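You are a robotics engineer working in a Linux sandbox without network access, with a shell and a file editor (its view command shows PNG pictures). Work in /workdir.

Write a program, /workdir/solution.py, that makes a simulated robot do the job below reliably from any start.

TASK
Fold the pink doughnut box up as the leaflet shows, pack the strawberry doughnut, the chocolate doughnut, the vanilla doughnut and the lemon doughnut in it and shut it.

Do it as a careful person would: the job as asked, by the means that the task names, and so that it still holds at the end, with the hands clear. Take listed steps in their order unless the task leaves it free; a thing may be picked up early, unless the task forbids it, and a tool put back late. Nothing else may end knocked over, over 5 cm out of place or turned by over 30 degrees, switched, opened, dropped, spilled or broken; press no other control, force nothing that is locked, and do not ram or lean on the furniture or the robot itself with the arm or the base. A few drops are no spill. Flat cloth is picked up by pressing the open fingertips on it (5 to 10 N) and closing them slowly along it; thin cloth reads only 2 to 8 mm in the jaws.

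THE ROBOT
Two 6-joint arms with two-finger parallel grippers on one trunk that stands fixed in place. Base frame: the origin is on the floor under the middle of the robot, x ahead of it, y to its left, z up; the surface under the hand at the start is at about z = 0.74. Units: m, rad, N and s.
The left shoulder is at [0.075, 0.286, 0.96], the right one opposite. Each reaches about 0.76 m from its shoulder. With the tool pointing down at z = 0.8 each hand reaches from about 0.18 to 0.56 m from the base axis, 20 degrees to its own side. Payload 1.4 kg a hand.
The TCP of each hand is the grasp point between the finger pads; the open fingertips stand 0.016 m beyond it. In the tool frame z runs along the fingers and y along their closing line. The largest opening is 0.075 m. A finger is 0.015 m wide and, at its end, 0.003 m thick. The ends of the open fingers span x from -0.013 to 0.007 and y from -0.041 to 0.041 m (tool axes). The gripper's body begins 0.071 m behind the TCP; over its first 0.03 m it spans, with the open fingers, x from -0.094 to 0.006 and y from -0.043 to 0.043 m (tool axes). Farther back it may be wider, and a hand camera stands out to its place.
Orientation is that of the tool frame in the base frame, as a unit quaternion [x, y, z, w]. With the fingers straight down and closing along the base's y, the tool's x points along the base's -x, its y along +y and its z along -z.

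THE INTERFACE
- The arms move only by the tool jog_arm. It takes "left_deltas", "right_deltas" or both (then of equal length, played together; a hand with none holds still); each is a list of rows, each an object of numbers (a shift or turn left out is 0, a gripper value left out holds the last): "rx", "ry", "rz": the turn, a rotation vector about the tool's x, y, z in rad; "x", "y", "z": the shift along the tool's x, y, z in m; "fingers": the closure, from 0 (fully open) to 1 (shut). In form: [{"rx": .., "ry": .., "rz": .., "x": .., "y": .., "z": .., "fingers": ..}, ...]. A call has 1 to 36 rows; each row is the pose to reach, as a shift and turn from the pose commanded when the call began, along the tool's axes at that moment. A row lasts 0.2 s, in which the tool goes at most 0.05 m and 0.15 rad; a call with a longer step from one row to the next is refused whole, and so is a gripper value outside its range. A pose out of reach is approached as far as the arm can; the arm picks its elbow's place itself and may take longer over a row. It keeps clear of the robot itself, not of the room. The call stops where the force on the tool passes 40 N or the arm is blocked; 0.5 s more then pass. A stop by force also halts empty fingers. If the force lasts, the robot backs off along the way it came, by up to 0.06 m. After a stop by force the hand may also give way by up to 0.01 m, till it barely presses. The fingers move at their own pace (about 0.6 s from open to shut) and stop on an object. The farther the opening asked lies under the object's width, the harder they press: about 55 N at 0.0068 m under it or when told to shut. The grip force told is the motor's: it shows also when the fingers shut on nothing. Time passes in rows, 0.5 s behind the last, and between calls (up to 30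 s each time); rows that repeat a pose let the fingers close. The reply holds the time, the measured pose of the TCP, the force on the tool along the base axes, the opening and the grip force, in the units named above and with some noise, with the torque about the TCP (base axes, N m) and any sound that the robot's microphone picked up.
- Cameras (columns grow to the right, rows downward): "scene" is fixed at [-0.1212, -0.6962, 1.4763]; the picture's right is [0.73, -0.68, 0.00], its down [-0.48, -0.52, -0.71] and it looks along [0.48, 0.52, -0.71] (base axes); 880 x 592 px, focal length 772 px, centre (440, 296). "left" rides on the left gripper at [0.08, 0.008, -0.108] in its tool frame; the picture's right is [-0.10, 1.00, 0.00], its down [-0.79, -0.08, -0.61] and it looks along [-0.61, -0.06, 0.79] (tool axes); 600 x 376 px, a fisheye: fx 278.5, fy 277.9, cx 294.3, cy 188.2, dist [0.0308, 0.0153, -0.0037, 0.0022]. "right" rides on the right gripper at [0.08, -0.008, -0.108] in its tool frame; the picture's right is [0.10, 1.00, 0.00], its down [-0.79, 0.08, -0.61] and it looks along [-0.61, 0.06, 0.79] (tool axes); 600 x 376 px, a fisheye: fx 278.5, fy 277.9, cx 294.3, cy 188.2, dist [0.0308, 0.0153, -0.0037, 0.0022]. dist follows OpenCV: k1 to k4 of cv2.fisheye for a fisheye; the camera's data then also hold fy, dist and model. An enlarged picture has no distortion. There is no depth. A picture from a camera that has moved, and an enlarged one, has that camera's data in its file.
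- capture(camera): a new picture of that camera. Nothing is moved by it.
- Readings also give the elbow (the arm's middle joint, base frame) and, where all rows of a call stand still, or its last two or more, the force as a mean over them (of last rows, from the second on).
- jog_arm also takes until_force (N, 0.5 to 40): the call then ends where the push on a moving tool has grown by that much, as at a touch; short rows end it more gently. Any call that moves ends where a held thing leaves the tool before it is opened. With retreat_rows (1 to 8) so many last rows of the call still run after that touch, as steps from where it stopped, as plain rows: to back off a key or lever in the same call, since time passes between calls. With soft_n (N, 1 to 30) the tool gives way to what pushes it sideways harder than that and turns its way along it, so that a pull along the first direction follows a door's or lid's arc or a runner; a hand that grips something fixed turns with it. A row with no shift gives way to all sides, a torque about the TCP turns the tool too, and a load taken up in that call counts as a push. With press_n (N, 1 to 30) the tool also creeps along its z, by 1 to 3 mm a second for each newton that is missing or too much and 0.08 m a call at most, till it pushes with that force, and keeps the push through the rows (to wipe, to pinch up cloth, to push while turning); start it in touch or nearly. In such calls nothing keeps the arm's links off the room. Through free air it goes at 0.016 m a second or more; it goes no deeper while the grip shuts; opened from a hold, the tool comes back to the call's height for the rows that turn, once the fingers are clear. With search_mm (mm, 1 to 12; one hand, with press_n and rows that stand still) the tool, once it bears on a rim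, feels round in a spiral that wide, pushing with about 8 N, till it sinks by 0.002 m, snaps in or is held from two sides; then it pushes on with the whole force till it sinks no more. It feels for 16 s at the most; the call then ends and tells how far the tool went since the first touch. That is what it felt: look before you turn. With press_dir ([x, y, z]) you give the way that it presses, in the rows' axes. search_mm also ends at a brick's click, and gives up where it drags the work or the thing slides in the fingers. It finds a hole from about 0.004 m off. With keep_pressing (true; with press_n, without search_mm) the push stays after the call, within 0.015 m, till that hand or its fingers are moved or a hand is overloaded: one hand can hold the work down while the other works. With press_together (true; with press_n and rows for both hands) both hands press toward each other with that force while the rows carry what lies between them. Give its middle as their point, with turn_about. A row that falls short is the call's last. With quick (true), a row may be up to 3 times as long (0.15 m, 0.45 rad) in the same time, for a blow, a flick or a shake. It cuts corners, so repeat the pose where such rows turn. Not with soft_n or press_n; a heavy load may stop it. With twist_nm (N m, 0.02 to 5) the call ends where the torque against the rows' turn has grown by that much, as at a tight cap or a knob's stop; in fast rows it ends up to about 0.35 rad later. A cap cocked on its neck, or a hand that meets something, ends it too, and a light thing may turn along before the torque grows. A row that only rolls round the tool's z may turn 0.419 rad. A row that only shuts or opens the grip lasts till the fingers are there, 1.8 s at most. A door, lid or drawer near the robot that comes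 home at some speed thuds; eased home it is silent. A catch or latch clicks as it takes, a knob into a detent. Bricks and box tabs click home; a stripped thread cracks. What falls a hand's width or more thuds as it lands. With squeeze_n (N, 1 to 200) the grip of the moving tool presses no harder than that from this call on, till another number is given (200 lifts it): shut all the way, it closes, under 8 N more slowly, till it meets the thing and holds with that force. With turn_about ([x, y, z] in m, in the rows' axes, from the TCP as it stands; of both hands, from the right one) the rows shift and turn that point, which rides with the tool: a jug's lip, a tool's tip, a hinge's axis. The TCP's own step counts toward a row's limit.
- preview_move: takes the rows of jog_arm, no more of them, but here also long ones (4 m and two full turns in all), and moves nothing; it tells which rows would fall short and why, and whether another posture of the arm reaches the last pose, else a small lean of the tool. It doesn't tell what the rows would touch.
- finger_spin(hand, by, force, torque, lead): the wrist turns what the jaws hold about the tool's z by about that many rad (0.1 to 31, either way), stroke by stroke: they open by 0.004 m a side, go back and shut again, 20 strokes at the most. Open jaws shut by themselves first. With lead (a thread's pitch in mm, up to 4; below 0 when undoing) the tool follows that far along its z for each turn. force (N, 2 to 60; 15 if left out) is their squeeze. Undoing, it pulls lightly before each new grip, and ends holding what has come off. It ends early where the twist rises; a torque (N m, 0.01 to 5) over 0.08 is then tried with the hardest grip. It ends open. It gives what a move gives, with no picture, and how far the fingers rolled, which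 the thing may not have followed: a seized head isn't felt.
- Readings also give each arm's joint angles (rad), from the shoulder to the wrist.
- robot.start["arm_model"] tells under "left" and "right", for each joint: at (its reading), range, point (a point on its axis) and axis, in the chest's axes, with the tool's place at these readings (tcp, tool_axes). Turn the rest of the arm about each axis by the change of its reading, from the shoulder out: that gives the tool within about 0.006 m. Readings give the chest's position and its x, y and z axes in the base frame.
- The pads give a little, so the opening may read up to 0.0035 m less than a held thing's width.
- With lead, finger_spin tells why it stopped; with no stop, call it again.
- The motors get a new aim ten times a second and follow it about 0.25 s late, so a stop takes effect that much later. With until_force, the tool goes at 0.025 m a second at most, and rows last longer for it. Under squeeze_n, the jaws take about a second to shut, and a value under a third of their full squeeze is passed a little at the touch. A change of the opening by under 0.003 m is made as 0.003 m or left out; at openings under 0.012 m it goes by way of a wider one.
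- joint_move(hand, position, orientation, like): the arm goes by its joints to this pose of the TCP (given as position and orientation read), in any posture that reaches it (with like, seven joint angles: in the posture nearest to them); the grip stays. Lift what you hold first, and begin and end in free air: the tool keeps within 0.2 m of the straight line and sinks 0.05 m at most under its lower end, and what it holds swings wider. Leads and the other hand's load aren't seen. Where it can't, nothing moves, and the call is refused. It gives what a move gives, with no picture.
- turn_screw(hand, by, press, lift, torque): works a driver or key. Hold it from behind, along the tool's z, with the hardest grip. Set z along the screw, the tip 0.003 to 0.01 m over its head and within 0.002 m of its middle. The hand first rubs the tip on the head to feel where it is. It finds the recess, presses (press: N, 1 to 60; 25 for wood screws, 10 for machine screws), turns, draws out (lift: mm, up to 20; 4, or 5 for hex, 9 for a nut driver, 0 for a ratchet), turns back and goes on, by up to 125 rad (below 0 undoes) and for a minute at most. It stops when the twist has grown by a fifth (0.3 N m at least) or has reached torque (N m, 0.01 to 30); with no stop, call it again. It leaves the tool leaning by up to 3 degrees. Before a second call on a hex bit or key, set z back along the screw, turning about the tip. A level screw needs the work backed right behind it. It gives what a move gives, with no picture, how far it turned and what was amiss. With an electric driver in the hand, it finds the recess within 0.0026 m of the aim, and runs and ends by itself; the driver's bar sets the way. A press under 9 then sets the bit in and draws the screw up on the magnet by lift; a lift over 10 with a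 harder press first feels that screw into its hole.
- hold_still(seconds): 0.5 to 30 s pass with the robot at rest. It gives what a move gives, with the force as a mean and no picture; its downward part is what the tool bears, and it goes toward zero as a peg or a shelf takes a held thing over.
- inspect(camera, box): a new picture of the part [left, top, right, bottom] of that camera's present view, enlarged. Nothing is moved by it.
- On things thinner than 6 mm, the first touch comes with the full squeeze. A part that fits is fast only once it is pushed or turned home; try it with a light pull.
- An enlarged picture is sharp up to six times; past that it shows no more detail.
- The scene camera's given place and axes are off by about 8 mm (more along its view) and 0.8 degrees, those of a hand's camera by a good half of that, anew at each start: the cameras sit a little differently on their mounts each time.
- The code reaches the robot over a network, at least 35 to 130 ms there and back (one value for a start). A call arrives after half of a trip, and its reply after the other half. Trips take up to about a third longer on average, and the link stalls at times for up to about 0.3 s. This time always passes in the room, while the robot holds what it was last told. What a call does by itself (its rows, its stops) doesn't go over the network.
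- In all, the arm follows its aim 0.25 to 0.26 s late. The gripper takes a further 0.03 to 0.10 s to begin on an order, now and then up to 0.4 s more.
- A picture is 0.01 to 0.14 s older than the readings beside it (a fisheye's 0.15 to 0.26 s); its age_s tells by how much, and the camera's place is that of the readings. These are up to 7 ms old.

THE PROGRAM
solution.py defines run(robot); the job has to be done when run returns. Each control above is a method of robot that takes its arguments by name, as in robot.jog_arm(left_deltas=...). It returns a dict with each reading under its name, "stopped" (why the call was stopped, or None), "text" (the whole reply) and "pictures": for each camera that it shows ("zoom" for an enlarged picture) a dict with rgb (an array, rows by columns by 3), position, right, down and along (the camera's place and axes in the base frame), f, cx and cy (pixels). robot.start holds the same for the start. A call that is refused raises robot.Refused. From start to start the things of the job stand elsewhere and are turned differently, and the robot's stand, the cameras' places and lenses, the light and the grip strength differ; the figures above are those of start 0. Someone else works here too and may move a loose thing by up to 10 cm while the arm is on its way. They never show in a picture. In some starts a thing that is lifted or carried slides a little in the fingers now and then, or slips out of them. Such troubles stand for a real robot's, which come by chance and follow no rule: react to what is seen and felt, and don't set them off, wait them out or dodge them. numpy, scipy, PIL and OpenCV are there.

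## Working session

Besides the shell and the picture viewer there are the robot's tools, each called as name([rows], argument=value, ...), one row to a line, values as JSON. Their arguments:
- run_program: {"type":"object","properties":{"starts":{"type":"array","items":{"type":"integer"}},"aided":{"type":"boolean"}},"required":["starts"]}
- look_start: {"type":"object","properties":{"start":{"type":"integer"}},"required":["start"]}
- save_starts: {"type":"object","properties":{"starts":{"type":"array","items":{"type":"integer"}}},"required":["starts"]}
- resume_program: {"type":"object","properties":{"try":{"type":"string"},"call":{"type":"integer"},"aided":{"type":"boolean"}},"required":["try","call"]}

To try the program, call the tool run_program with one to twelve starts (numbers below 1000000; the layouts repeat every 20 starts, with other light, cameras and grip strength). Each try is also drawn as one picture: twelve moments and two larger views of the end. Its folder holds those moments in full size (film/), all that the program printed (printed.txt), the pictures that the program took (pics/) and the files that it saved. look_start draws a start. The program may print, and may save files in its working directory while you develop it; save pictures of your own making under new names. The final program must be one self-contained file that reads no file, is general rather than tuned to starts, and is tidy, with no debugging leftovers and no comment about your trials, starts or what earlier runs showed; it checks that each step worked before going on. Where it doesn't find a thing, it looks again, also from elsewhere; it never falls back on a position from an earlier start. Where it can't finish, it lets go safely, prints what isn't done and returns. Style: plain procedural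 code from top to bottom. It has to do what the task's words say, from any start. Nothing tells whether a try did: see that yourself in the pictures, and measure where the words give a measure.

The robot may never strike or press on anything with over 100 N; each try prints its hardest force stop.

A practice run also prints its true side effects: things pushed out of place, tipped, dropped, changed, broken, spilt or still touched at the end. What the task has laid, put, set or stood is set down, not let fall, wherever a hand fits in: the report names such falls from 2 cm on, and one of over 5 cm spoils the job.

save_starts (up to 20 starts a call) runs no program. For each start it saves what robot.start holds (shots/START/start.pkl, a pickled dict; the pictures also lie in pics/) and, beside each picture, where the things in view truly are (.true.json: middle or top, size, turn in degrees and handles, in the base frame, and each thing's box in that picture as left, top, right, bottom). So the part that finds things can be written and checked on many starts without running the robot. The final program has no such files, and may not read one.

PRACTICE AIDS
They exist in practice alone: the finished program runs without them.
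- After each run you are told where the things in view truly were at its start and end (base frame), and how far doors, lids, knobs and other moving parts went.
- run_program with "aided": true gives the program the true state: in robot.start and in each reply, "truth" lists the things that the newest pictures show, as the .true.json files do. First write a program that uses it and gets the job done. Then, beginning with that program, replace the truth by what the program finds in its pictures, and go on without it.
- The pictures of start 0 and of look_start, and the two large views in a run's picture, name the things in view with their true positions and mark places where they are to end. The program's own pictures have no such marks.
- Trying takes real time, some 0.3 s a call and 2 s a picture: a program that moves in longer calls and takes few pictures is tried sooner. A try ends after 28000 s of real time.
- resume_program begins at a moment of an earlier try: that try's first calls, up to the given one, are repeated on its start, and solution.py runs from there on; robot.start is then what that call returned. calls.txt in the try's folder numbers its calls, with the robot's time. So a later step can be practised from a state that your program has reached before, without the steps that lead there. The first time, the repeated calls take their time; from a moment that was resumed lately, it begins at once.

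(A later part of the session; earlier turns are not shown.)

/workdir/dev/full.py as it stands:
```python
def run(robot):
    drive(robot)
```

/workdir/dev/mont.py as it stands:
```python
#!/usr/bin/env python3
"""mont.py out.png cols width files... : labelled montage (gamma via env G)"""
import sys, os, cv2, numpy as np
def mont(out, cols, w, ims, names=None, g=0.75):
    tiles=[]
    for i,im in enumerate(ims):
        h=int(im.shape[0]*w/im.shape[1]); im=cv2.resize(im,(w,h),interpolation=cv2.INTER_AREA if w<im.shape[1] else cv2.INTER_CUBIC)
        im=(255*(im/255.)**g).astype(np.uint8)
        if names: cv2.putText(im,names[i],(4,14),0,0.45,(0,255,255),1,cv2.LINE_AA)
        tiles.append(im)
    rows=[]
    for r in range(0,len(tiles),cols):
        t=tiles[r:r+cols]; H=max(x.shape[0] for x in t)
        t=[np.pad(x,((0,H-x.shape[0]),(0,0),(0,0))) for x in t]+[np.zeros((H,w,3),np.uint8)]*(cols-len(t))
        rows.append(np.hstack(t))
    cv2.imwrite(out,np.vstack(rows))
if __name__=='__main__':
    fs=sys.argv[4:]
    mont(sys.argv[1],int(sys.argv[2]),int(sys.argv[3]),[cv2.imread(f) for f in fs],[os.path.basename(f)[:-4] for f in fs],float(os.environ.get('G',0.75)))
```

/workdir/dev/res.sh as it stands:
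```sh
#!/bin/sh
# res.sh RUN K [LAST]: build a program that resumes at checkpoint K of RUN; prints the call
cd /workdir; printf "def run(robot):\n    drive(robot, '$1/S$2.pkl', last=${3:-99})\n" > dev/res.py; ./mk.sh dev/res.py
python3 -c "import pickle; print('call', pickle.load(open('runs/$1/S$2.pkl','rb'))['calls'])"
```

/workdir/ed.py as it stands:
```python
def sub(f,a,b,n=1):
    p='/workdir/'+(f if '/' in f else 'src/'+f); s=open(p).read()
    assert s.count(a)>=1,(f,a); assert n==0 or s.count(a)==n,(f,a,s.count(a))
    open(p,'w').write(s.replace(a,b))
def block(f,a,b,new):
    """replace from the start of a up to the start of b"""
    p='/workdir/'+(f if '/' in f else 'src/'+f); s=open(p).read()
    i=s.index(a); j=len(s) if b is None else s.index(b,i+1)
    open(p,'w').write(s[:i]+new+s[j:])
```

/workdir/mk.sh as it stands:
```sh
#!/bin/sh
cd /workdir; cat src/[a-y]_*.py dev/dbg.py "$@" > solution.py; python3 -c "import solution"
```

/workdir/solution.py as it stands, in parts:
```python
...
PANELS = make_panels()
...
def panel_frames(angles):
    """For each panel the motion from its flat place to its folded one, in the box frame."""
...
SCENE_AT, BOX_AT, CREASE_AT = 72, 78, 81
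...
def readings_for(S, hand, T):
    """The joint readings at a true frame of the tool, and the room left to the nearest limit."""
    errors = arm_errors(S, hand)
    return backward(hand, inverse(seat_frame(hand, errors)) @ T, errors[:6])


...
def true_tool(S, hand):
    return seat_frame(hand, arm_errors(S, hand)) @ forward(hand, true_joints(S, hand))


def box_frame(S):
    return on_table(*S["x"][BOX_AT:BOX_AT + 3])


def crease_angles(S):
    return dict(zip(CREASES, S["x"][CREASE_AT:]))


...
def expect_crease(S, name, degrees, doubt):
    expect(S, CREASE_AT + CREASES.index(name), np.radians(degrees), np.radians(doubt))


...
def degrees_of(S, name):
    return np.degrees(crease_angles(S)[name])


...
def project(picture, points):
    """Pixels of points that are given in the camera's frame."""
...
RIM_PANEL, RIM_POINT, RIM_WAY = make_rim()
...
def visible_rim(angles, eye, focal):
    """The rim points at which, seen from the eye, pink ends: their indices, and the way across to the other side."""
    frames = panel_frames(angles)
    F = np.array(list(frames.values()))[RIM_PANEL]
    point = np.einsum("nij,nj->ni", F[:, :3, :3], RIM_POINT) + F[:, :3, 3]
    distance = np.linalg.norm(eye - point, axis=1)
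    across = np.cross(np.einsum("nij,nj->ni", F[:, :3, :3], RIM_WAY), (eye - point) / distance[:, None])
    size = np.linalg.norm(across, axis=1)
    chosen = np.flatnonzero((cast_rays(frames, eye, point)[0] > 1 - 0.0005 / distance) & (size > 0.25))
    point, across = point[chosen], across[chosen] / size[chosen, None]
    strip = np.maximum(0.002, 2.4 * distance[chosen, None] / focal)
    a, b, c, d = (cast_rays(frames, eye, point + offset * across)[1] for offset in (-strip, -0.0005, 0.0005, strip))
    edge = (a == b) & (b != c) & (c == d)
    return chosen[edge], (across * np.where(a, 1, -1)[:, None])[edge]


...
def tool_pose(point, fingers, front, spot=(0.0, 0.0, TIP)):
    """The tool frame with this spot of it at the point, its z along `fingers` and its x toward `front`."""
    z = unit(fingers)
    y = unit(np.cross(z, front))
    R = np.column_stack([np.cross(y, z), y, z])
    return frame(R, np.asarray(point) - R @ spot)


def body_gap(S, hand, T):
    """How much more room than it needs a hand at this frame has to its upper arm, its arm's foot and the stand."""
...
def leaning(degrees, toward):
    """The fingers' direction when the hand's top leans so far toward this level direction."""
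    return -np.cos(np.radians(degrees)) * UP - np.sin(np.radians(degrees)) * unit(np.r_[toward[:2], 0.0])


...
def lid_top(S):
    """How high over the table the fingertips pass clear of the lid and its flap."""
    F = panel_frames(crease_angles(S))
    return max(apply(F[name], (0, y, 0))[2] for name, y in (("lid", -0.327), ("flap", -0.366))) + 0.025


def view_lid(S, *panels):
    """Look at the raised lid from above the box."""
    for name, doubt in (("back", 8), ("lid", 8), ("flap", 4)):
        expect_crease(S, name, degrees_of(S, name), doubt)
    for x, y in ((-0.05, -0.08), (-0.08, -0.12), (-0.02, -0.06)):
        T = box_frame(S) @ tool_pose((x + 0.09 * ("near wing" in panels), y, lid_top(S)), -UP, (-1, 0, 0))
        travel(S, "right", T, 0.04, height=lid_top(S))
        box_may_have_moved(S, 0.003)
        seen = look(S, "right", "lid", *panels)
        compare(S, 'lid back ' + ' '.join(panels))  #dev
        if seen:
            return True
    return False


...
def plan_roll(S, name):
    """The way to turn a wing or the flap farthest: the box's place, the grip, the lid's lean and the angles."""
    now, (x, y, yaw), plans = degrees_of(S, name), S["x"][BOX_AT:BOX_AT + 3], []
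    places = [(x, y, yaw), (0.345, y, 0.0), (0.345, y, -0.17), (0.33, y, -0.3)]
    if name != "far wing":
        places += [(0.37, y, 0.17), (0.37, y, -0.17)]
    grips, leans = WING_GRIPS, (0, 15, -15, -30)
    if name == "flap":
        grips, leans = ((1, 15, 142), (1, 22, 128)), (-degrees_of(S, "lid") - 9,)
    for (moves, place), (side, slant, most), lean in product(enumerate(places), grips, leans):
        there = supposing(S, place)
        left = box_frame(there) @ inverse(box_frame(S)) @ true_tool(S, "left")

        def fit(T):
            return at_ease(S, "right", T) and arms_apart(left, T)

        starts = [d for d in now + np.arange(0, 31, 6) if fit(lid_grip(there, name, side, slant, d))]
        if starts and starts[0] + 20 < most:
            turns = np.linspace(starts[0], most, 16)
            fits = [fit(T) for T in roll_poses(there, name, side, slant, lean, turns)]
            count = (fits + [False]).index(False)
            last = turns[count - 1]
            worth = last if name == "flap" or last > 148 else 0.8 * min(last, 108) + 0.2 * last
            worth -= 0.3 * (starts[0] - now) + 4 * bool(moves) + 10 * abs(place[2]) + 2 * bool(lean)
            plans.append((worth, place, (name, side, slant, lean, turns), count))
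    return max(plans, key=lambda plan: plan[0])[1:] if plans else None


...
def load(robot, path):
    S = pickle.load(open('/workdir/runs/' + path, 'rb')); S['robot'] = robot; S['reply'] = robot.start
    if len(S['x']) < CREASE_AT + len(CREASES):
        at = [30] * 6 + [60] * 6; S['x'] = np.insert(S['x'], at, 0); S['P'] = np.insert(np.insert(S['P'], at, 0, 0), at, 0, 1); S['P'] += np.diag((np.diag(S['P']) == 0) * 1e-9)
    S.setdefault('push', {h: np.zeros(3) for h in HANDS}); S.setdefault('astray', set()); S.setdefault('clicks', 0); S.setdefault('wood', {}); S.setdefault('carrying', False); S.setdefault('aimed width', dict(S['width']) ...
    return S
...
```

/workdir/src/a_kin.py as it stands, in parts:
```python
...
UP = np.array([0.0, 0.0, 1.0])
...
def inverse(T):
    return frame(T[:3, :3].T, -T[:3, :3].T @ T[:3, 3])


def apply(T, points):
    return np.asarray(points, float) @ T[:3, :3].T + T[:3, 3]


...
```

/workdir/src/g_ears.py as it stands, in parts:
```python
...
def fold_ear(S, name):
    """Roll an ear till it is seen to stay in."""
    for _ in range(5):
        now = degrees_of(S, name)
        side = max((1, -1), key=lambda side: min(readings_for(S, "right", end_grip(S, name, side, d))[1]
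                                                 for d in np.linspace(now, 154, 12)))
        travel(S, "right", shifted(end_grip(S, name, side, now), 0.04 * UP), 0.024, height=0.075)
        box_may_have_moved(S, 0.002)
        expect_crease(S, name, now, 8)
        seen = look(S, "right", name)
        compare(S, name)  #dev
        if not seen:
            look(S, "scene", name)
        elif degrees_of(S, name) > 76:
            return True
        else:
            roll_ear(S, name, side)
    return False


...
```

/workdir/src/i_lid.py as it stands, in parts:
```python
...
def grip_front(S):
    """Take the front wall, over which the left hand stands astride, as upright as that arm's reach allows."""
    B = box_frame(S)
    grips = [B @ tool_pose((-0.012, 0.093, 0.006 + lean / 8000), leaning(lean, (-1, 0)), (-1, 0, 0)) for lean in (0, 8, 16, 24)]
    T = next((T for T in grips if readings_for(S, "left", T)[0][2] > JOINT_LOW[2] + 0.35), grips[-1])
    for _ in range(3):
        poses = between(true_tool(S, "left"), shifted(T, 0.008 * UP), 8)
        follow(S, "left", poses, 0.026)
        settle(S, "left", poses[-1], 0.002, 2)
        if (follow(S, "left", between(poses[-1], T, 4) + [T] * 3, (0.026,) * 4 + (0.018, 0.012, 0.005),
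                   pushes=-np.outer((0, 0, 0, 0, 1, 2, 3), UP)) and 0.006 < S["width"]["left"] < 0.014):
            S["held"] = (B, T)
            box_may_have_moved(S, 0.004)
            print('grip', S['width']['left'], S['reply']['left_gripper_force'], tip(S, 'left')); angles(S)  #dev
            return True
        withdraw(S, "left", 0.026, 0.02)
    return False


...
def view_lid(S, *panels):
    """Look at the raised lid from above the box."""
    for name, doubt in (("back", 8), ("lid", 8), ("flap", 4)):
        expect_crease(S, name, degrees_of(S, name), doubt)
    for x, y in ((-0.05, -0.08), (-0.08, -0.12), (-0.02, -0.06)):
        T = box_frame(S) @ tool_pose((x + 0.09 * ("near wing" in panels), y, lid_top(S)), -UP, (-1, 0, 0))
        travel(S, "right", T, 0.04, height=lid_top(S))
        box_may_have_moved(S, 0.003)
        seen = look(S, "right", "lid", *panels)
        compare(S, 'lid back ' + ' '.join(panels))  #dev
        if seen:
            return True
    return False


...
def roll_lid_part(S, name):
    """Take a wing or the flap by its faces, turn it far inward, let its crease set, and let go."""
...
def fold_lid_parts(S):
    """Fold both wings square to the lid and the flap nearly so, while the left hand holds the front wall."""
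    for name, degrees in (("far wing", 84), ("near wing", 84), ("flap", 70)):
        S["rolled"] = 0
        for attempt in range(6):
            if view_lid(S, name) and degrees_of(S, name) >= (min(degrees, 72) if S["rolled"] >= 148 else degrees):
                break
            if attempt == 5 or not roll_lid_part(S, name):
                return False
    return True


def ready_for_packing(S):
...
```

View /workdir/m.png

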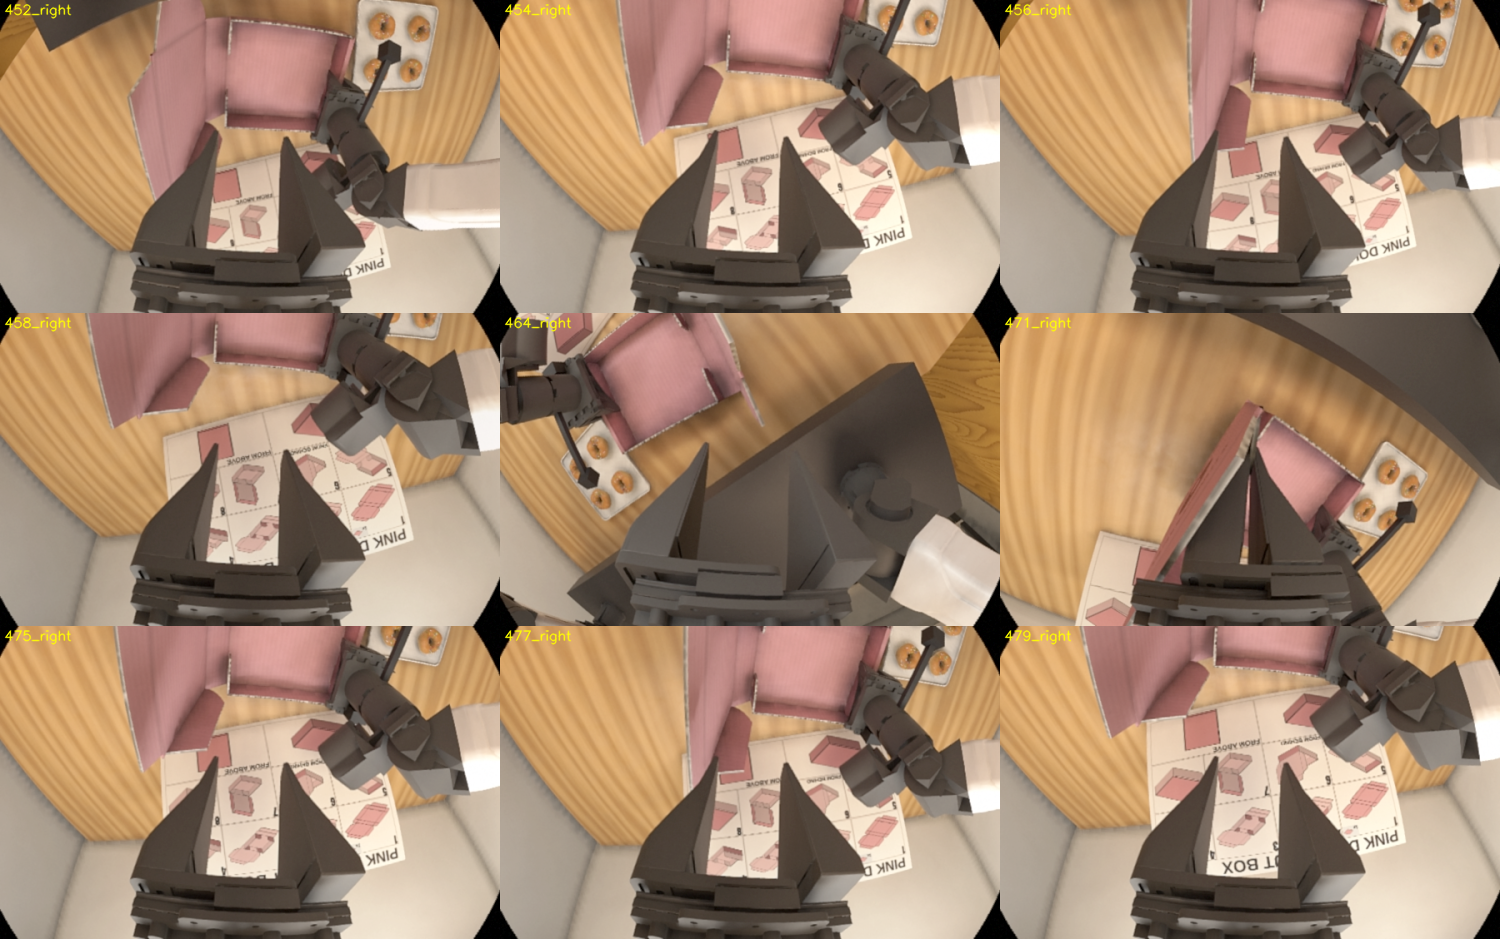

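```bash
cd /workdir && grep -n "near wing\" in" src_1000/*.py src_0812/*.py; grep -h "lid back near wing" runs/06[0-5]_start0/printed.txt | cut -c1-120 | head -5; grep -n "def arms_apart" -A14 src/a_kin.py; cat > a.py <<'EOF'
import sys; sys.path.insert(0,'/workdir')
from solution import *
import json
S = pickle.load(open('runs/070_start8/S.pkl','rb'))
pic = json.load(open('runs/070_start8/pics/475_right.json')); print(pic.keys())
pic = dict(f=278.5, fy=277.9, cx=294.3, cy=188.2, model='fisheye', dist=np.array([0.0308, 0.0153, -0.0037, 0.0022]))
def count(S, T, name):
    V = inverse(T @ S['mount']['right']) @ box_frame(S)
    rim, across = visible_rim(crease_angles(S), inverse(V)[:3,3], 278)
    F = np.array(list(panel_frames(crease_angles(S)).values()))[RIM_PANEL[rim]]
    P = apply(V, np.einsum("nij,nj->ni", F[:, :3, :3], RIM_POINT[rim]) + F[:, :3, 3])
    u, v = project(pic, P).T
    ok = (v > 12) & (v < 370) & (u > 10) & (u < 590) & ~((v > 150) & (abs(u - 295) < 60 + (v-150)*.7))
    return [int((ok & (RIM_PANEL[rim] == list(PANELS).index(n))).sum()) for n in name]
print(lid_top(S), [round(degrees_of(S,n)) for n in ('back','lid')])
left = true_tool(S,'left')
for x, y, lean in product((-0.11, -0.08, -0.05, 0.0, 0.03), (-0.06, -0.12), (0, 15)):
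    out=[]
    for place in ((0.363,-0.133,-0.2),(0.33,-0.13,-0.3),(0.35,-0.2,0)):
        S['x'][BOX_AT:BOX_AT+3] = place
        T = box_frame(S) @ tool_pose((x, y, lid_top(S)), leaning(lean,(1,0)), (-1,0,0))
        c=[]
        for a in (0, 90):
            expect_crease(S,'near wing',a,5); expect_crease(S,'far wing',a,5)
            c += count(S,T,('near wing','far wing'))
        out.append(('%.2f %.3f'%(readings_for(S,'right',T)[1], body_gap(S,'right',T)), c))
    print(x,y,lean,*out, count(S,T,('flap','lid','back')))
EOF
python3 a.py
```

```text
src_1000/i_lid.py:109:        T = box_frame(S) @ tool_pose((x + 0.09 * ("near wing" in panels), y, lid_top(S)), -UP, (-1, 0, 0))
src_0812/i_lid.py:109:        T = box_frame(S) @ tool_pose((x + 0.09 * ("near wing" in panels), y, lid_top(S)), -UP, (-1, 0, 0))
608 lid back near wing near near wing 0.98 77/79 6/6 inner 91/104 top 87/77 lid 33/36 [ 353.1 -139.8] 0.8 ([0.34, -0.147
646 lid back near wing near 0.95 75/86 26/32 inner 91/104 top 87/77 flap -6/-13 near wing 57/71 [ 374.  -138.1] 12.0 ([0
683 lid back near wing near 0.94 171/176 109/110 inner 91/104 top 87/76 near wing 89/89 [ 340.1 -134.4] -3.7 ([0.326, -0
147:def arms_apart(left, right):
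148-    """Whether the arms keep clear of each other with their tools at these frames."""
149-    (a, ra), (b, rb) = limbs("left", backward("left", left)[0]), limbs("right", backward("right", right)[0])
150-    return np.min(np.linalg.norm(a[:, None] - b, axis=2) - ra[:, None] - rb) > 0.012
151-
152-
153-def joints_for(hand, T, zero=0.0, margin=0.05):
154-    """The links' angles that put the fingertips where this frame has them, turned as near to it as the limits allow."""
155-    q, room = backward(hand, T, zero)
156-    if room >= margin:
157-        return q + zero
158-    low, high = JOINT_LOW + zero + margin, JOINT_HIGH + zero - margin
159-    q = np.clip(q + zero, low, high)
160-    for _ in range(8):
161-        F, points, axes = arm_chain(hand, q)
dict_keys(['position', 'right', 'down', 'along', 'f', 'cx', 'cy', 'fy', 'dist', 'model', 'age_s'])
0.2790383270676077 [45, 36]
-0.11 -0.06 0 ('-0.03 0.079', [49, 0, 61, 0]) ('-0.04 0.074', [49, 0, 61, 0]) ('-0.04 0.024', [49, 0, 61, 0]) [28, 4, 12]
-0.11 -0.06 15 ('-0.19 0.060', [49, 0, 73, 0]) ('-0.15 0.066', [49, 0, 73, 0]) ('-0.22 0.013', [49, 0, 73, 0]) [25, 3, 12]
-0.11 -0.12 0 ('-0.05 0.047', [47, 0, 25, 0]) ('-0.08 0.049', [47, 0, 25, 0]) ('-0.05 0.017', [47, 0, 25, 0]) [1, 46, 12]
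-0.11 -0.12 15 ('-0.20 0.034', [26, 0, 26, 0]) ('-0.18 0.044', [26, 0, 26, 0]) ('-0.22 0.008', [26, 0, 26, 0]) [0, 27, 12]
-0.08 -0.06 0 ('-0.04 0.077', [49, 0, 75, 0]) ('-0.03 0.082', [49, 0, 75, 0]) ('-0.03 0.032', [49, 0, 75, 0]) [35, 3, 12]
-0.08 -0.06 15 ('-0.22 0.054', [49, 0, 100, 0]) ('-0.17 0.072', [49, 0, 100, 0]) ('-0.24 0.016', [49, 0, 100, 0]) [31, 4, 22]
-0.08 -0.12 0 ('-0.03 0.050', [33, 0, 65, 0]) ('-0.05 0.057', [33, 0, 65, 0]) ('-0.03 0.027', [33, 0, 65, 0]) [12, 45, 12]
-0.08 -0.12 15 ('-0.21 0.034', [22, 0, 31, 0]) ('-0.18 0.044', [22, 0, 31, 0]) ('-0.24 0.012', [22, 0, 31, 0]) [9, 6, 23]
-0.05 -0.06 0 ('-0.05 0.075', [15, 0, 104, 0]) ('-0.03 0.088', [15, 0, 104, 0]) ('-0.04 0.039', [15, 0, 104, 0]) [42, 4, 30]
-0.05 -0.06 15 ('-0.26 0.045', [49, 0, 74, 0]) ('-0.19 0.066', [49, 0, 74, 0]) ('-0.27 0.014', [49, 0, 74, 0]) [39, 5, 22]
-0.05 -0.12 0 ('-0.04 0.053', [17, 0, 37, 0]) ('-0.04 0.057', [17, 0, 37, 0]) ('-0.04 0.035', [17, 0, 37, 0]) [19, 6, 28]
-0.05 -0.12 15 ('-0.24 0.031', [28, 0, 17, 0]) ('-0.20 0.042', [28, 0, 17, 0]) ('-0.27 0.011', [28, 0, 17, 0]) [17, 6, 24]
0.0 -0.06 0 ('-0.10 0.067', [0, 17, 0, 24]) ('-0.05 0.082', [0, 17, 0, 24]) ('-0.08 0.043', [0, 17, 0, 24]) [48, 2, 8]
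0.0 -0.06 15 ('-0.39 0.025', [11, 1, 35, 1]) ('-0.26 0.051', [11, 1, 35, 1]) ('-0.39 -0.001', [11, 1, 35, 1]) [62, 6, 3]
0.0 -0.12 0 ('-0.07 0.055', [0, 8, 0, 20]) ('-0.04 0.060', [0, 8, 0, 20]) ('-0.08 0.041', [0, 8, 0, 20]) [24, 0, 8]
0.0 -0.12 15 ('-0.34 0.017', [13, 0, 10, 0]) ('-0.24 0.037', [13, 0, 10, 0]) ('-0.38 -0.003', [13, 0, 10, 0]) [28, 3, 1]
0.03 -0.06 0 ('-0.15 0.056', [0, 49, 0, 41]) ('-0.08 0.077', [0, 49, 0, 41]) ('-0.13 0.037', [0, 49, 0, 41]) [38, 3, 7]
0.03 -0.06 15 ('-0.57 0.009', [2, 8, 11, 7]) ('-0.33 0.039', [2, 8, 11, 7]) ('-0.54 -0.016', [2, 8, 11, 7]) [40, 3, 11]
0.03 -0.12 0 ('-0.11 0.051', [0, 17, 0, 47]) ('-0.05 0.061', [0, 17, 0, 47]) ('-0.13 0.036', [0, 17, 0, 47]) [22, 0, 8]
0.03 -0.12 15 ('-0.44 0.004', [3, 0, 7, 0]) ('-0.29 0.029', [3, 0, 7, 0]) ('-0.52 -0.018', [3, 0, 7, 0]) [23, 0, 9]
```

```bash
cd /workdir && cat > a.py <<'EOF'
from ed import *
sub('i_lid.py', '''    for x, y in ((-0.05, -0.08), (-0.08, -0.12), (-0.02, -0.06)):
        T = box_frame(S) @ tool_pose((x + 0.09 * ("near wing" in panels), y, lid_top(S)), -UP, (-1, 0, 0))
''', '''    aside = 0.06 * ("far wing" in panels) - 0.04 * ("near wing" in panels)
    for x, y in ((-0.05, -0.08), (-0.08, -0.12), (-0.02, -0.06)):
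        T = box_frame(S) @ tool_pose((x + aside, y, lid_top(S)), -UP, (-1, 0, 0))
''')
EOF
python3 a.py && dev/res.sh 069_start8 4
```

```text
call 341
```

resume_program(try="069_start8", call=341, aided=true)

```text
start 8: the program ran to its end; ended at 1223 s after 323 calls; force stops 0; side effects: none; picture: runs/071_start8/film.png
truly, at the start (base frame, m): pink doughnut box middle [0.226, -0.209, 0.741], turned 170.0 degrees; strawberry doughnut middle [0.271, 0.148, 0.755], turned 176.0 degrees; pink doughnut box inside top [0.225, -0.211, 0.743], turned 170.0 degrees; chocolate doughnut middle [0.264, 0.063, 0.755], turned -114.0 degrees; vanilla doughnut middle [0.357, 0.142, 0.754], turned -44.0 degrees; lemon doughnut middle [0.35, 0.057, 0.755], turned 26.0 degrees; doughnut tray middle [0.311, 0.103, 0.745], turned -94.0 degrees; pink doughnut box left front ear middle [0.36, -0.108, 0.741], turned to -0.0 degrees (shut 90.0, open 0.0); pink doughnut box front wall middle [0.246, -0.09, 0.741], turned to -0.0 degrees (shut 90.0, open 0.0); pink doughnut box left side middle [0.34, -0.229, 0.741], turned to 0.0 degrees (shut 90.0, open 0.0); pink doughnut box wall top middle [0.251, -0.063, 0.741], turned to 0.0 degrees (shut 90.0, open 0.0); pink doughnut box inner wall middle [0.255, -0.037, 0.741], turned to 0.0 degrees (shut 90.0, open 0.0); pink doughnut box right front ear middle [0.132, -0.069, 0.741], turned to -0.0 degrees (shut 90.0, open 0.0); pink doughnut box left back ear middle [0.319, -0.347, 0.741], turned to 0.0 degrees (shut 90.0, open 0.0); pink doughnut box back wall middle [0.206, -0.328, 0.741], turned to 0.0 degrees (shut 90.0, open 0.0); doughnut box leaflet middle [0.58, -0.177, 0.873], turned -89.0 degrees
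truly, at the end (base frame, m): pink doughnut box middle [0.353, -0.123, 0.741], turned 178.0 degrees; pink doughnut box inside top [0.353, -0.124, 0.743], turned 178.0 degrees; doughnut tray middle [0.311, 0.103, 0.745], turned -94.0 degrees; pink doughnut box back wall middle [0.35, -0.22, 0.766], turned to 87.1 degrees (shut 90.0, open 0.0); pink doughnut box wall top middle [0.356, -0.029, 0.79], turned to 77.4 degrees (shut 90.0, open 0.0); pink doughnut box right back ear middle [0.286, -0.214, 0.766], turned to 89.4 degrees (shut 90.0, open 0.0); pink doughnut box left back ear middle [0.415, -0.218, 0.766], turned to 89.4 degrees (shut 90.0, open 0.0); pink doughnut box lid flap middle [0.355, -0.038, 0.781], turned to 89.2 degrees (shut 90.0, open 0.0); pink doughnut box front wall middle [0.356, -0.026, 0.766], turned to 89.6 degrees (shut 90.0, open 0.0); pink doughnut box right front ear middle [0.293, -0.028, 0.766], turned to 89.6 degrees (shut 90.0, open 0.0); pink doughnut box inner wall middle [0.355, -0.033, 0.767], turned to 101.5 degrees (shut 90.0, open 0.0); pink doughnut box lid middle [0.353, -0.13, 0.795], turned to 89.5 degrees (shut 90.0, open 0.0); pink doughnut box right lid wing middle [0.266, -0.123, 0.776], turned to 91.5 degrees (shut 90.0, open 0.0); pink doughnut box left lid wing middle [0.441, -0.128, 0.776], turned to 87.8 degrees (shut 90.0, open 0.0); pink doughnut box right side middle [0.261, -0.12, 0.766], turned to 89.6 degrees (shut 90.0, open 0.0); pink doughnut box left side middle [0.445, -0.125, 0.766], turned to 89.6 degrees (shut 90.0, open 0.0)
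truly, parts that move: pink doughnut box left front ear turns from 90 (shut) to 0 (open) degrees: -0 at the start, -0 to 90 on the way, 89.9 at the end; pink doughnut box front wall turns from 90 (shut) to 0 (open) degrees: -0 at the start, -0 to 90.5 on the way, 89.6 at the end; pink doughnut box left side turns from 90 (shut) to 0 (open) degrees: 0 at the start, 0 to 89.6 on the way, 89.6 at the end; pink doughnut box wall top turns from 90 (shut) to 0 (open) degrees: 0 at the start, 0 to 81.6 on the way, 77.4 at the end; pink doughnut box inner wall turns from 90 (shut) to 0 (open) degrees: 0 at the start, 0 to 101.5 on the way, 101.5 at the end; pink doughnut box right front ear turns from 90 (shut) to 0 (open) degrees: -0 at the start, -0 to 90 on the way, 89.6 at the end; pink doughnut box left back ear turns from 90 (shut) to 0 (open) degrees: 0 at the start, 0 to 90.4 on the way, 89.4 at the end; pink doughnut box back wall turns from 90 (shut) to 0 (open) degrees: 0 at the start, 0 to 90.5 on the way, 87.1 at the end
5  6.8] choc [ 2.4  7.5 15. ] 2
1044 left w 60.7 0.1 tip [ 0.7 -2.9 69.7] choc [ 7.3  7.1 15. ] 2
survey [[386.0, -176.0], [311.0, -174.0]] [[260.0, 62.0], [268.0, 143.0]]
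plan 2 [260.   61.7] 0.0097 left [ 10. 115.  99.]
1062 left w 74.6 0.1 tip [-0.6 -0.3 67.7] choc [62.6  0.9 15. ] 2
survey [[386.0, -176.0], [311.0, -175.0]] [[316.0, 62.0], [268.0, 144.0]]
plan 2 [316.3  62.4] 0.0097 left [ 10. 137.  99.]
1082 gripped w 44.8 4.2 tip [-2.6  1.3  6.9] choc [ 2.2  6.1 15. ] 1
1086 over box near 0.96  [ 352.4 -134.8] -0.9 ([0.353, -0.126], -1.0)
1090 down w 44.8 3.7 tip [-0.1 -3.1  6.3] choc [ 2.2  2.3 14. ] 1
1094 left w 60.7 0.0 tip [-1.5 -2.  66.6] choc [ 3.7  0.8 14. ] 2
survey [[386.0, -176.0], [311.0, -175.0], [389.0, -102.0]] [[268.0, 144.0]]
plan 3 [267.9 143.7] 0.0112 left [  0. 128. 167.]
1113 gripped w 47.6 2.3 tip [-3.2  3.4  5.4] stra [ 2.7  4.6 15. ] 2
1118 over box near 0.93  [ 351.7 -132.7] -0.8 ([0.353, -0.126], -1.0)
1121 down w 47.6 2.3 tip [-1.2 -1.3  5.7] stra [ 5.8  3.  16. ] 2
1125 left w 60.6 0.0 tip [-0.2  1.8 66.8] stra [ 7.3  4.4 14. ] 2
survey [[387.0, -176.0], [309.0, -101.0], [311.0, -175.0], [390.0, -102.0]] []
1132 STEP 7 True ['?', '?', 90.0, 89.7, '?', '?', 89.6, 77.4, '?', 45.5, 34.7, 91.9, 87.8, 78.5] [1.  6.7] 0
1143 lid back back near 0.98 175/178 203/206 lid 33/35 [ 352.7 -130.3] -1.1 ([0.353, -0.126], -1.0)
1166 lid flap back near 0.61 65/73 lid 65/66 flap 79/78 back 84/83 [ 351.4 -137.8] -1.2 ([0.353, -0.121], -1.0)
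1176 lid flap back wide 0.92 31/36 flap 79/78 lid 72/71 back 85/86 [ 351.5 -127.5] -1.2 ([0.353, -0.121], -1.0)
1186 tucked [84.9, 72.6, 100.6, 91.8, 87.8] [1.5 4.5] 0
[  0.2 -58.7  67.1] [ 0.3  0.3 -2.8] [ 0.4 75.  92.7] [ 1.4 -3.6 -1.8]
1189 lowered [87.5, 92.6, 87.0, 91.5, '?'] [1.5 4.5] 0
[  0.8 -53.4  52.5] [-2.7 84.3 53.1]
1194 in True [88.1, 94.0, 85.9, 91.5, '?'] [1.5 4.5] 0
[  0.8 -52.2  49.1] [  1.9 114.3  61.3]
1201 down [90.5, 91.6, 88.8, 91.5, 87.8] [1.5 4.5] 0
[  1.1 -50.6  49.2]
1210 shut? lid flap back wide 0.92 31/36 flap 79/89 lid 91/90 back 86/87 [ 354.8 -131.1] -1.2 ([0.353, -0.123], -2.0)
1210 STEP 8 True ['?', '?', 89.4, 89.4, '?', '?', 89.6, 77.4, 101.5, 87.1, 89.5, 91.5, '?', 89.2] [-1.8  8.1] 0
1222 END ['?', '?', 89.4, 89.4, '?', '?', 89.6, 77.4, 101.5, 87.1, 89.5, 91.5, '?', 89.2] [-1.8  8.1] 0
ALERTS ['1040 stopped in row 4 (left hand): the held thing left the tool; the comman']
4:ok@372/630s/cpu1 5:ok@456/887s/cpu82 6:ok@490/944s/cpu8 7:ok@600/1133s/cpu15 8:ok@658/1213s/cpu10
```

```bash
cd /workdir; R=$(ls -d runs/0*_start8 | tail -1); echo $R; cut -c1-170 $R/printed.txt | sed -n '14,150p'
```

```text
runs/071_start8
632 lid back far wing near far wing 0.80 47/78 5/36 top 77/81 lid 34/36 [ 348.3 -131.6] 0.3 ([0.349, -0.126], 0.0)
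646 lid back far wing near lid far wing 0.76 39/76 6/39 top 77/81 lid 35/36 [ 348.8 -131.3] 0.4 ([0.349, -0.126], 0.0)
673 lid back far wing near lid far wing 0.69 43/87 6/50 top 77/81 lid 35/36 [ 348.5 -131.3] 0.3 ([0.349, -0.126], 0.0)
far wing [0.349, -0.131, 0.006] (-1, 0, 0) 11.404777626762057 117.42698517511748
701 far wing lid near lid far wing 0.69 43/87 6/50 top 77/81 far wing 11/1 lid 35/36 [ 348.  -131.5] 0.2 ([0.349, -0.126], 0.0)
706 gripped w 2.0 60.0 [ 27.1 -59.3   5.2] [-5.9, -1.6, 0.6] 10.9 [1.  5.5] -0
716 rolled w 2.0 59.8 [-12.7 -58.1  23.1] [3.1, 0.7, 0.4] 116.2 [1.  4.5] -0
725 lid back far wing near 1.00 78/78 36/36 top 77/81 lid 35/36 far wing 68/67 [ 348.1 -132.5] 0.6 ([0.35, -0.128], 0.0)
far wing [0.33, -0.133, -0.3] (-1, 28, 0) 86.17520418415586 151.34501361227706
735 lid back  near 0.97 59/63 top 77/80 lid 35/36 [ 330.3 -131.7] -17.1 ([0.332, -0.126], -17.0)
740 far wing lid near 0.97 59/63 top 77/80 far wing 68/67 lid 35/36 [ 329.9 -131.4] -17.0 ([0.332, -0.126], -17.0)
745 gripped w 2.0 59.8 [  4.5 -59.4  26.8] [6.0, 0.0, 1.1] 85.2 [3.1 4.4] 0
754 rolled w 2.0 59.8 [-24.1 -59.5  12.6] [0.6, 2.9, 1.0] 149.6 [2.1 3.4] 0
765 lid back far wing near 0.99 82/83 36/36 top 77/80 lid 34/35 [ 331.2 -133.2] -16.1 ([0.333, -0.129], -16.0)
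767 lid back near wing near 0.98 83/85 49/49 top 77/80 near wing 0/0 [ 331.6 -133.8] -16.3 ([0.333, -0.129], -16.0)
near wing [0.37, -0.134, 0.17] (1, 20, -15) 0.010800753201633949 135.0
777 lid back  near 0.96 73/82 top 77/80 lid 35/35 [ 362.  -135.3] 7.3 ([0.363, -0.131], 7.0)
780 near wing lid near 0.96 73/82 top 77/80 near wing 0/0 lid 35/35 [ 363.  -134.5] 7.4 ([0.363, -0.131], 7.0)
785 gripped w 2.0 59.6 [32.3 59.2 -0. ] [0.2, -2.4, 3.3] 0.1 [0.  3.5] -0
798 rolled w 2.0 59.6 [-22.4  58.8 -18.6] [-3.3, 2.3, -2.0] 133.6 [1.  3.5] 1
808 lid back near wing near 0.99 161/163 111/112 top 77/80 near wing 78/78 [ 370.8 -135.7] 10.9 ([0.371, -0.131], 11.0)
near wing [0.345, -0.136, -0.17] (-1, 28, 0) 77.62759607435169 156.0
819 lid back  near 0.89 102/103 top 77/80 lid 31/32 [ 341.6 -130.6] -11.9 ([0.343, -0.125], -12.0)
824 near wing lid near 0.89 102/103 top 77/80 near wing 78/78 lid 31/32 [ 341.5 -130.7] -12.2 ([0.343, -0.125], -12.0)
830 gripped w 2.0 60.1 [ 5.7 59.6 27. ] [0.0, -1.0, 2.3] 77.8 [0.5 5.7] 0
839 rolled w 2.0 59.8 [-25.5  60.   10.1] [-2.0, 1.2, -0.8] 155.3 [1.5 4.7] 0
849 lid back near wing near 0.97 161/163 108/108 top 77/80 near wing 92/92 [ 341.7 -130.2] -12.0 ([0.343, -0.126], -12.0)
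851 lid back flap near 0.96 170/177 50/55 top 77/80 flap -8/-7 lid 28/31 [ 342.1 -129.8] -11.8 ([0.343, -0.126], -12.0)
flap [0.342, -0.13, -0.207] (1, 15, np.float64(-37.36546990470404)) -8.330196807388754 142.0
855 flap lid near 0.96 170/177 50/55 top 77/80 flap -7/-7 lid 29/31 [ 342.5 -129.3] -12.0 ([0.343, -0.126], -12.0)
860 gripped w 2.0 59.9 [12.2  7.6 -2.3] [0.0, -0.7, 2.1] -8.8 [0.5 3.3] -0
871 rolled w 2.2 59.8 [ -45.8    9.  -103. ] [0.0, -1.1, 1.1] 135.3 [-0.5  2.3] -0
879 lid back flap near lid 0.96 192/194 49/49 top 76/80 back 13/12 [ 339.7 -133.7] -11.9 ([0.341, -0.129], -12.0)
879 STEP 5 True [88.8, 88.8, 89.9, 89.7, 89.9, '?', 90.5, 79.5, 101.0, 12.1, '?', '?', '?', '?'] [1.3 4.7] 0
893 lid back  near 0.95 204/211 top 76/79 lid 21/24 [ 351.6 -131.5] -1.3 ([0.353, -0.127], -2.0)
898 behind near 0.95 204/211 top 76/79 lid 21/24 [ 351.2 -131. ] -1.6 ([0.353, -0.127], -2.0)
901 tipped [89.6, '?', 23.8, 79.2] [1.8 5. ] 0
907 under [89.7, 32.6, 49.0, '?'] [1.8 5. ] 0
[   2.6 -147.5    6.3]
912 level [90.5, 45.4, 42.7, '?'] [1.8 5. ] 0
[   0.8 -130.1   19.8]
923 up [90.5, 90.5, 23.1, '?'] [1.8 5. ] 0
[  1.6 -99.4  34.7] [-0.6  4.1 -0.1]
928 rest [90.5, '?', 34.7, '?'] [1.8 5. ] 0
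933 lid back back near lid 0.99 169/170 200/202 top 76/79 [ 353.  -130.1] -1.0 ([0.353, -0.126], -1.0)
942 STEP 6 True [88.8, 88.8, '?', '?', 89.6, '?', 89.6, 77.4, 101.5, '?', 34.7, 91.9, '?', 78.5] [0.  4.1] 0
survey [] [[353.0, 135.0], [261.0, 57.0], [347.0, 50.0], [268.0, 143.0]]
plan 0 [352.9 135.5] 0.0115 left [ 26. 151. 140.]
969 gripped w 42.1 4.2 tip [-0.5 -0.1  8.1] vani [ 1.1  7.1 14. ] 1
974 over box near 0.92  [ 351.3 -133.9] -1.0 ([0.353, -0.126], -1.0)
978 down w 42.1 3.8 tip [ 5.3 -3.9  8.3] vani [ 6.6  4.4 17. ] 2
982 left w 61.1 0.1 tip [ 5.3 -4.6 65.1] vani [ 6.4  3.9 13. ] 1
survey [[387.0, -176.0]] [[261.0, 57.0], [347.0, 50.0], [268.0, 143.0]]
plan 1 [347.2  50.4] 0.0082 left [ 26. 139.  43.]
1002 gripped w 44.2 4.4 tip [-2.2 -0.5  7.4] lemo [ 0.7  6.3 15. ] 2
1008 over box near 0.97  [ 351.4 -134.2] -0.9 ([0.353, -0.126], -1.0)
1012 down w 44.2 4.3 tip [-5.  -4.6  8.1] lemo [-3.6  3.2 15. ] 5
1016 left w 61.2 0.0 tip [-4.5 -4.7 66.8] lemo [-2.7  3.3 14. ] 2
survey [[387.0, -176.0], [311.0, -175.0]] [[261.0, 57.0], [268.0, 143.0]]
plan 2 [260.9  57.1] 0.0097 left [ 10. 115.  99.]
1038 gripped w 45.6 2.5 tip [-2.   2.5  6.8] choc [ 2.4  7.5 15. ] 2
1044 left w 60.7 0.1 tip [ 0.7 -2.9 69.7] choc [ 7.3  7.1 15. ] 2
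survey [[386.0, -176.0], [311.0, -174.0]] [[260.0, 62.0], [268.0, 143.0]]
plan 2 [260.   61.7] 0.0097 left [ 10. 115.  99.]
1062 left w 74.6 0.1 tip [-0.6 -0.3 67.7] choc [62.6  0.9 15. ] 2
survey [[386.0, -176.0], [311.0, -175.0]] [[316.0, 62.0], [268.0, 144.0]]
plan 2 [316.3  62.4] 0.0097 left [ 10. 137.  99.]
1082 gripped w 44.8 4.2 tip [-2.6  1.3  6.9] choc [ 2.2  6.1 15. ] 1
1086 over box near 0.96  [ 352.4 -134.8] -0.9 ([0.353, -0.126], -1.0)
1090 down w 44.8 3.7 tip [-0.1 -3.1  6.3] choc [ 2.2  2.3 14. ] 1
1094 left w 60.7 0.0 tip [-1.5 -2.  66.6] choc [ 3.7  0.8 14. ] 2
survey [[386.0, -176.0], [311.0, -175.0], [389.0, -102.0]] [[268.0, 144.0]]
plan 3 [267.9 143.7] 0.0112 left [  0. 128. 167.]
1113 gripped w 47.6 2.3 tip [-3.2  3.4  5.4] stra [ 2.7  4.6 15. ] 2
1118 over box near 0.93  [ 351.7 -132.7] -0.8 ([0.353, -0.126], -1.0)
1121 down w 47.6 2.3 tip [-1.2 -1.3  5.7] stra [ 5.8  3.  16. ] 2
1125 left w 60.6 0.0 tip [-0.2  1.8 66.8] stra [ 7.3  4.4 14. ] 2
survey [[387.0, -176.0], [309.0, -101.0], [311.0, -175.0], [390.0, -102.0]] []
1132 STEP 7 True ['?', '?', 90.0, 89.7, '?', '?', 89.6, 77.4, '?', 45.5, 34.7, 91.9, 87.8, 78.5] [1.  6.7] 0
1143 lid back back near 0.98 175/178 203/206 lid 33/35 [ 352.7 -130.3] -1.1 ([0.353, -0.126], -1.0)
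1166 lid flap back near 0.61 65/73 lid 65/66 flap 79/78 back 84/83 [ 351.4 -137.8] -1.2 ([0.353, -0.121], -1.0)
1176 lid flap back wide 0.92 31/36 flap 79/78 lid 72/71 back 85/86 [ 351.5 -127.5] -1.2 ([0.353, -0.121], -1.0)
1186 tucked [84.9, 72.6, 100.6, 91.8, 87.8] [1.5 4.5] 0
[  0.2 -58.7  67.1] [ 0.3  0.3 -2.8] [ 0.4 75.  92.7] [ 1.4 -3.6 -1.8]
1189 lowered [87.5, 92.6, 87.0, 91.5, '?'] [1.5 4.5] 0
[  0.8 -53.4  52.5] [-2.7 84.3 53.1]
1194 in True [88.1, 94.0, 85.9, 91.5, '?'] [1.5 4.5] 0
[  0.8 -52.2  49.1] [  1.9 114.3  61.3]
1201 down [90.5, 91.6, 88.8, 91.5, 87.8] [1.5 4.5] 0
[  1.1 -50.6  49.2]
1210 shut? lid flap back wide 0.92 31/36 flap 79/89 lid 91/90 back 86/87 [ 354.8 -131.1] -1.2 ([0.353, -0.123], -2.0)
1210 STEP 8 True ['?', '?', 89.4, 89.4, '?', '?', 89.6, 77.4, 101.5, 87.1, 89.5, 91.5, '?', 89.2] [-1.8  8.1] 0
1222 END ['?', '?', 89.4, 89.4, '?', '?', 89.6, 77.4, 101.5, 87.1, 89.5, 91.5, '?', 89.2] [-1.8  8.1] 0
ALERTS ['1040 stopped in row 4 (left hand): the held thing left the tool; the comman']
4:ok@372/630s/cpu1 5:ok@456/887s/cpu82 6:ok@490/944s/cpu8 7:ok@600/1133s/cpu15 8:ok@658/1213s/cpu10
```

```bash
cd /workdir; cp -r src src_1500; ls runs/071_start8/pics | grep png | sed -n '10,22p' | tr '\n' ' '; ls runs/071_start8/pics | grep zoom.png | tail -2; P=runs/071_start8/pics; python3 dev/mont.py m.png 3 500 $(ls $P/*right.png | sed -n '3,5p') $(ls $P/*left.png | tail -6 | sed -n '1p;6p') $(ls $P/*zoom.png | tail -1)
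```

```text
420_scene.png 423_right.png 425_right.png 428_right.png 430_right.png 437_right.png 441_right.png 445_right.png 447_right.png 454_right.png 458_right.png 460_right.png 464_right.png 706_zoom.png
718_zoom.png
```

View /workdir/m.png

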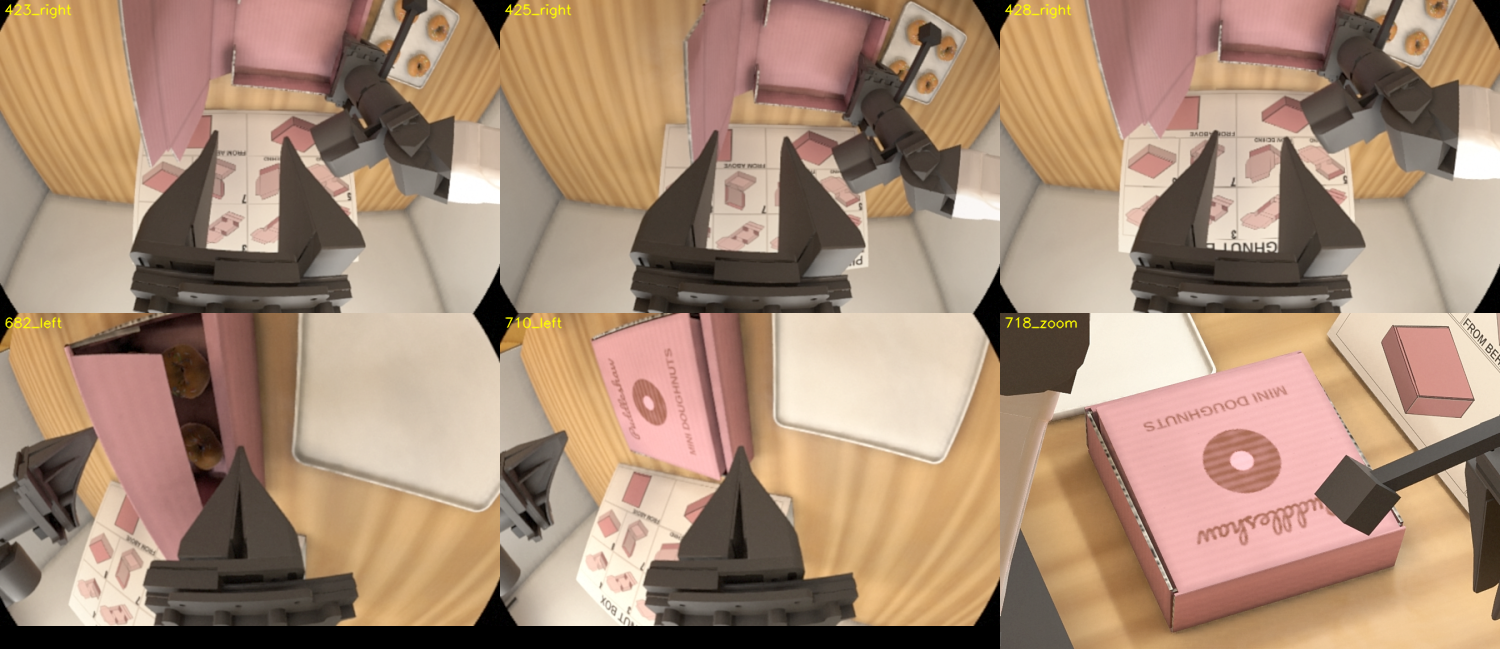

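```bash
cd /workdir && cat > a.py <<'EOF'
from ed import *
block('i_lid.py', '''        S["rolled"] = 0
''', '''    return True


def ready_for''', '''        S["rolled"] = 0
        for attempt in range(6):
            if not (view_lid(S) and roll_lid_part(S, name) if attempt == 0 else roll_lid_part(S, name)):
                return False
            if view_lid(S, name) and degrees_of(S, name) >= (min(degrees, 72) if S["rolled"] >= 148 else degrees):
                break
        else:
            return False
''')
sub('i_lid.py', '''            if not (view_lid(S) and roll_lid_part(S, name) if attempt == 0 else roll_lid_part(S, name)):
                return False
''', '''            if not roll_lid_part(S, name):
                return False
''')
sub('i_lid.py', '''        for attempt in range(6):
            if not roll_lid_part''', '''        for _ in range(5):
            if not roll_lid_part''')
EOF
python3 a.py && sed -n '/^def fold_lid_parts/,/^def ready/p' src/i_lid.py && ./mk.sh dev/full.py
```

```text
def fold_lid_parts(S):
    """Fold both wings square to the lid and the flap nearly so, while the left hand holds the front wall."""
    for name, degrees in (("far wing", 84), ("near wing", 84), ("flap", 70)):
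        S["rolled"] = 0
        for _ in range(5):
            if not roll_lid_part(S, name):
                return False
            if view_lid(S, name) and degrees_of(S, name) >= (min(degrees, 72) if S["rolled"] >= 148 else degrees):
                break
        else:
            return False
    return True


def ready_for_packing(S):
```

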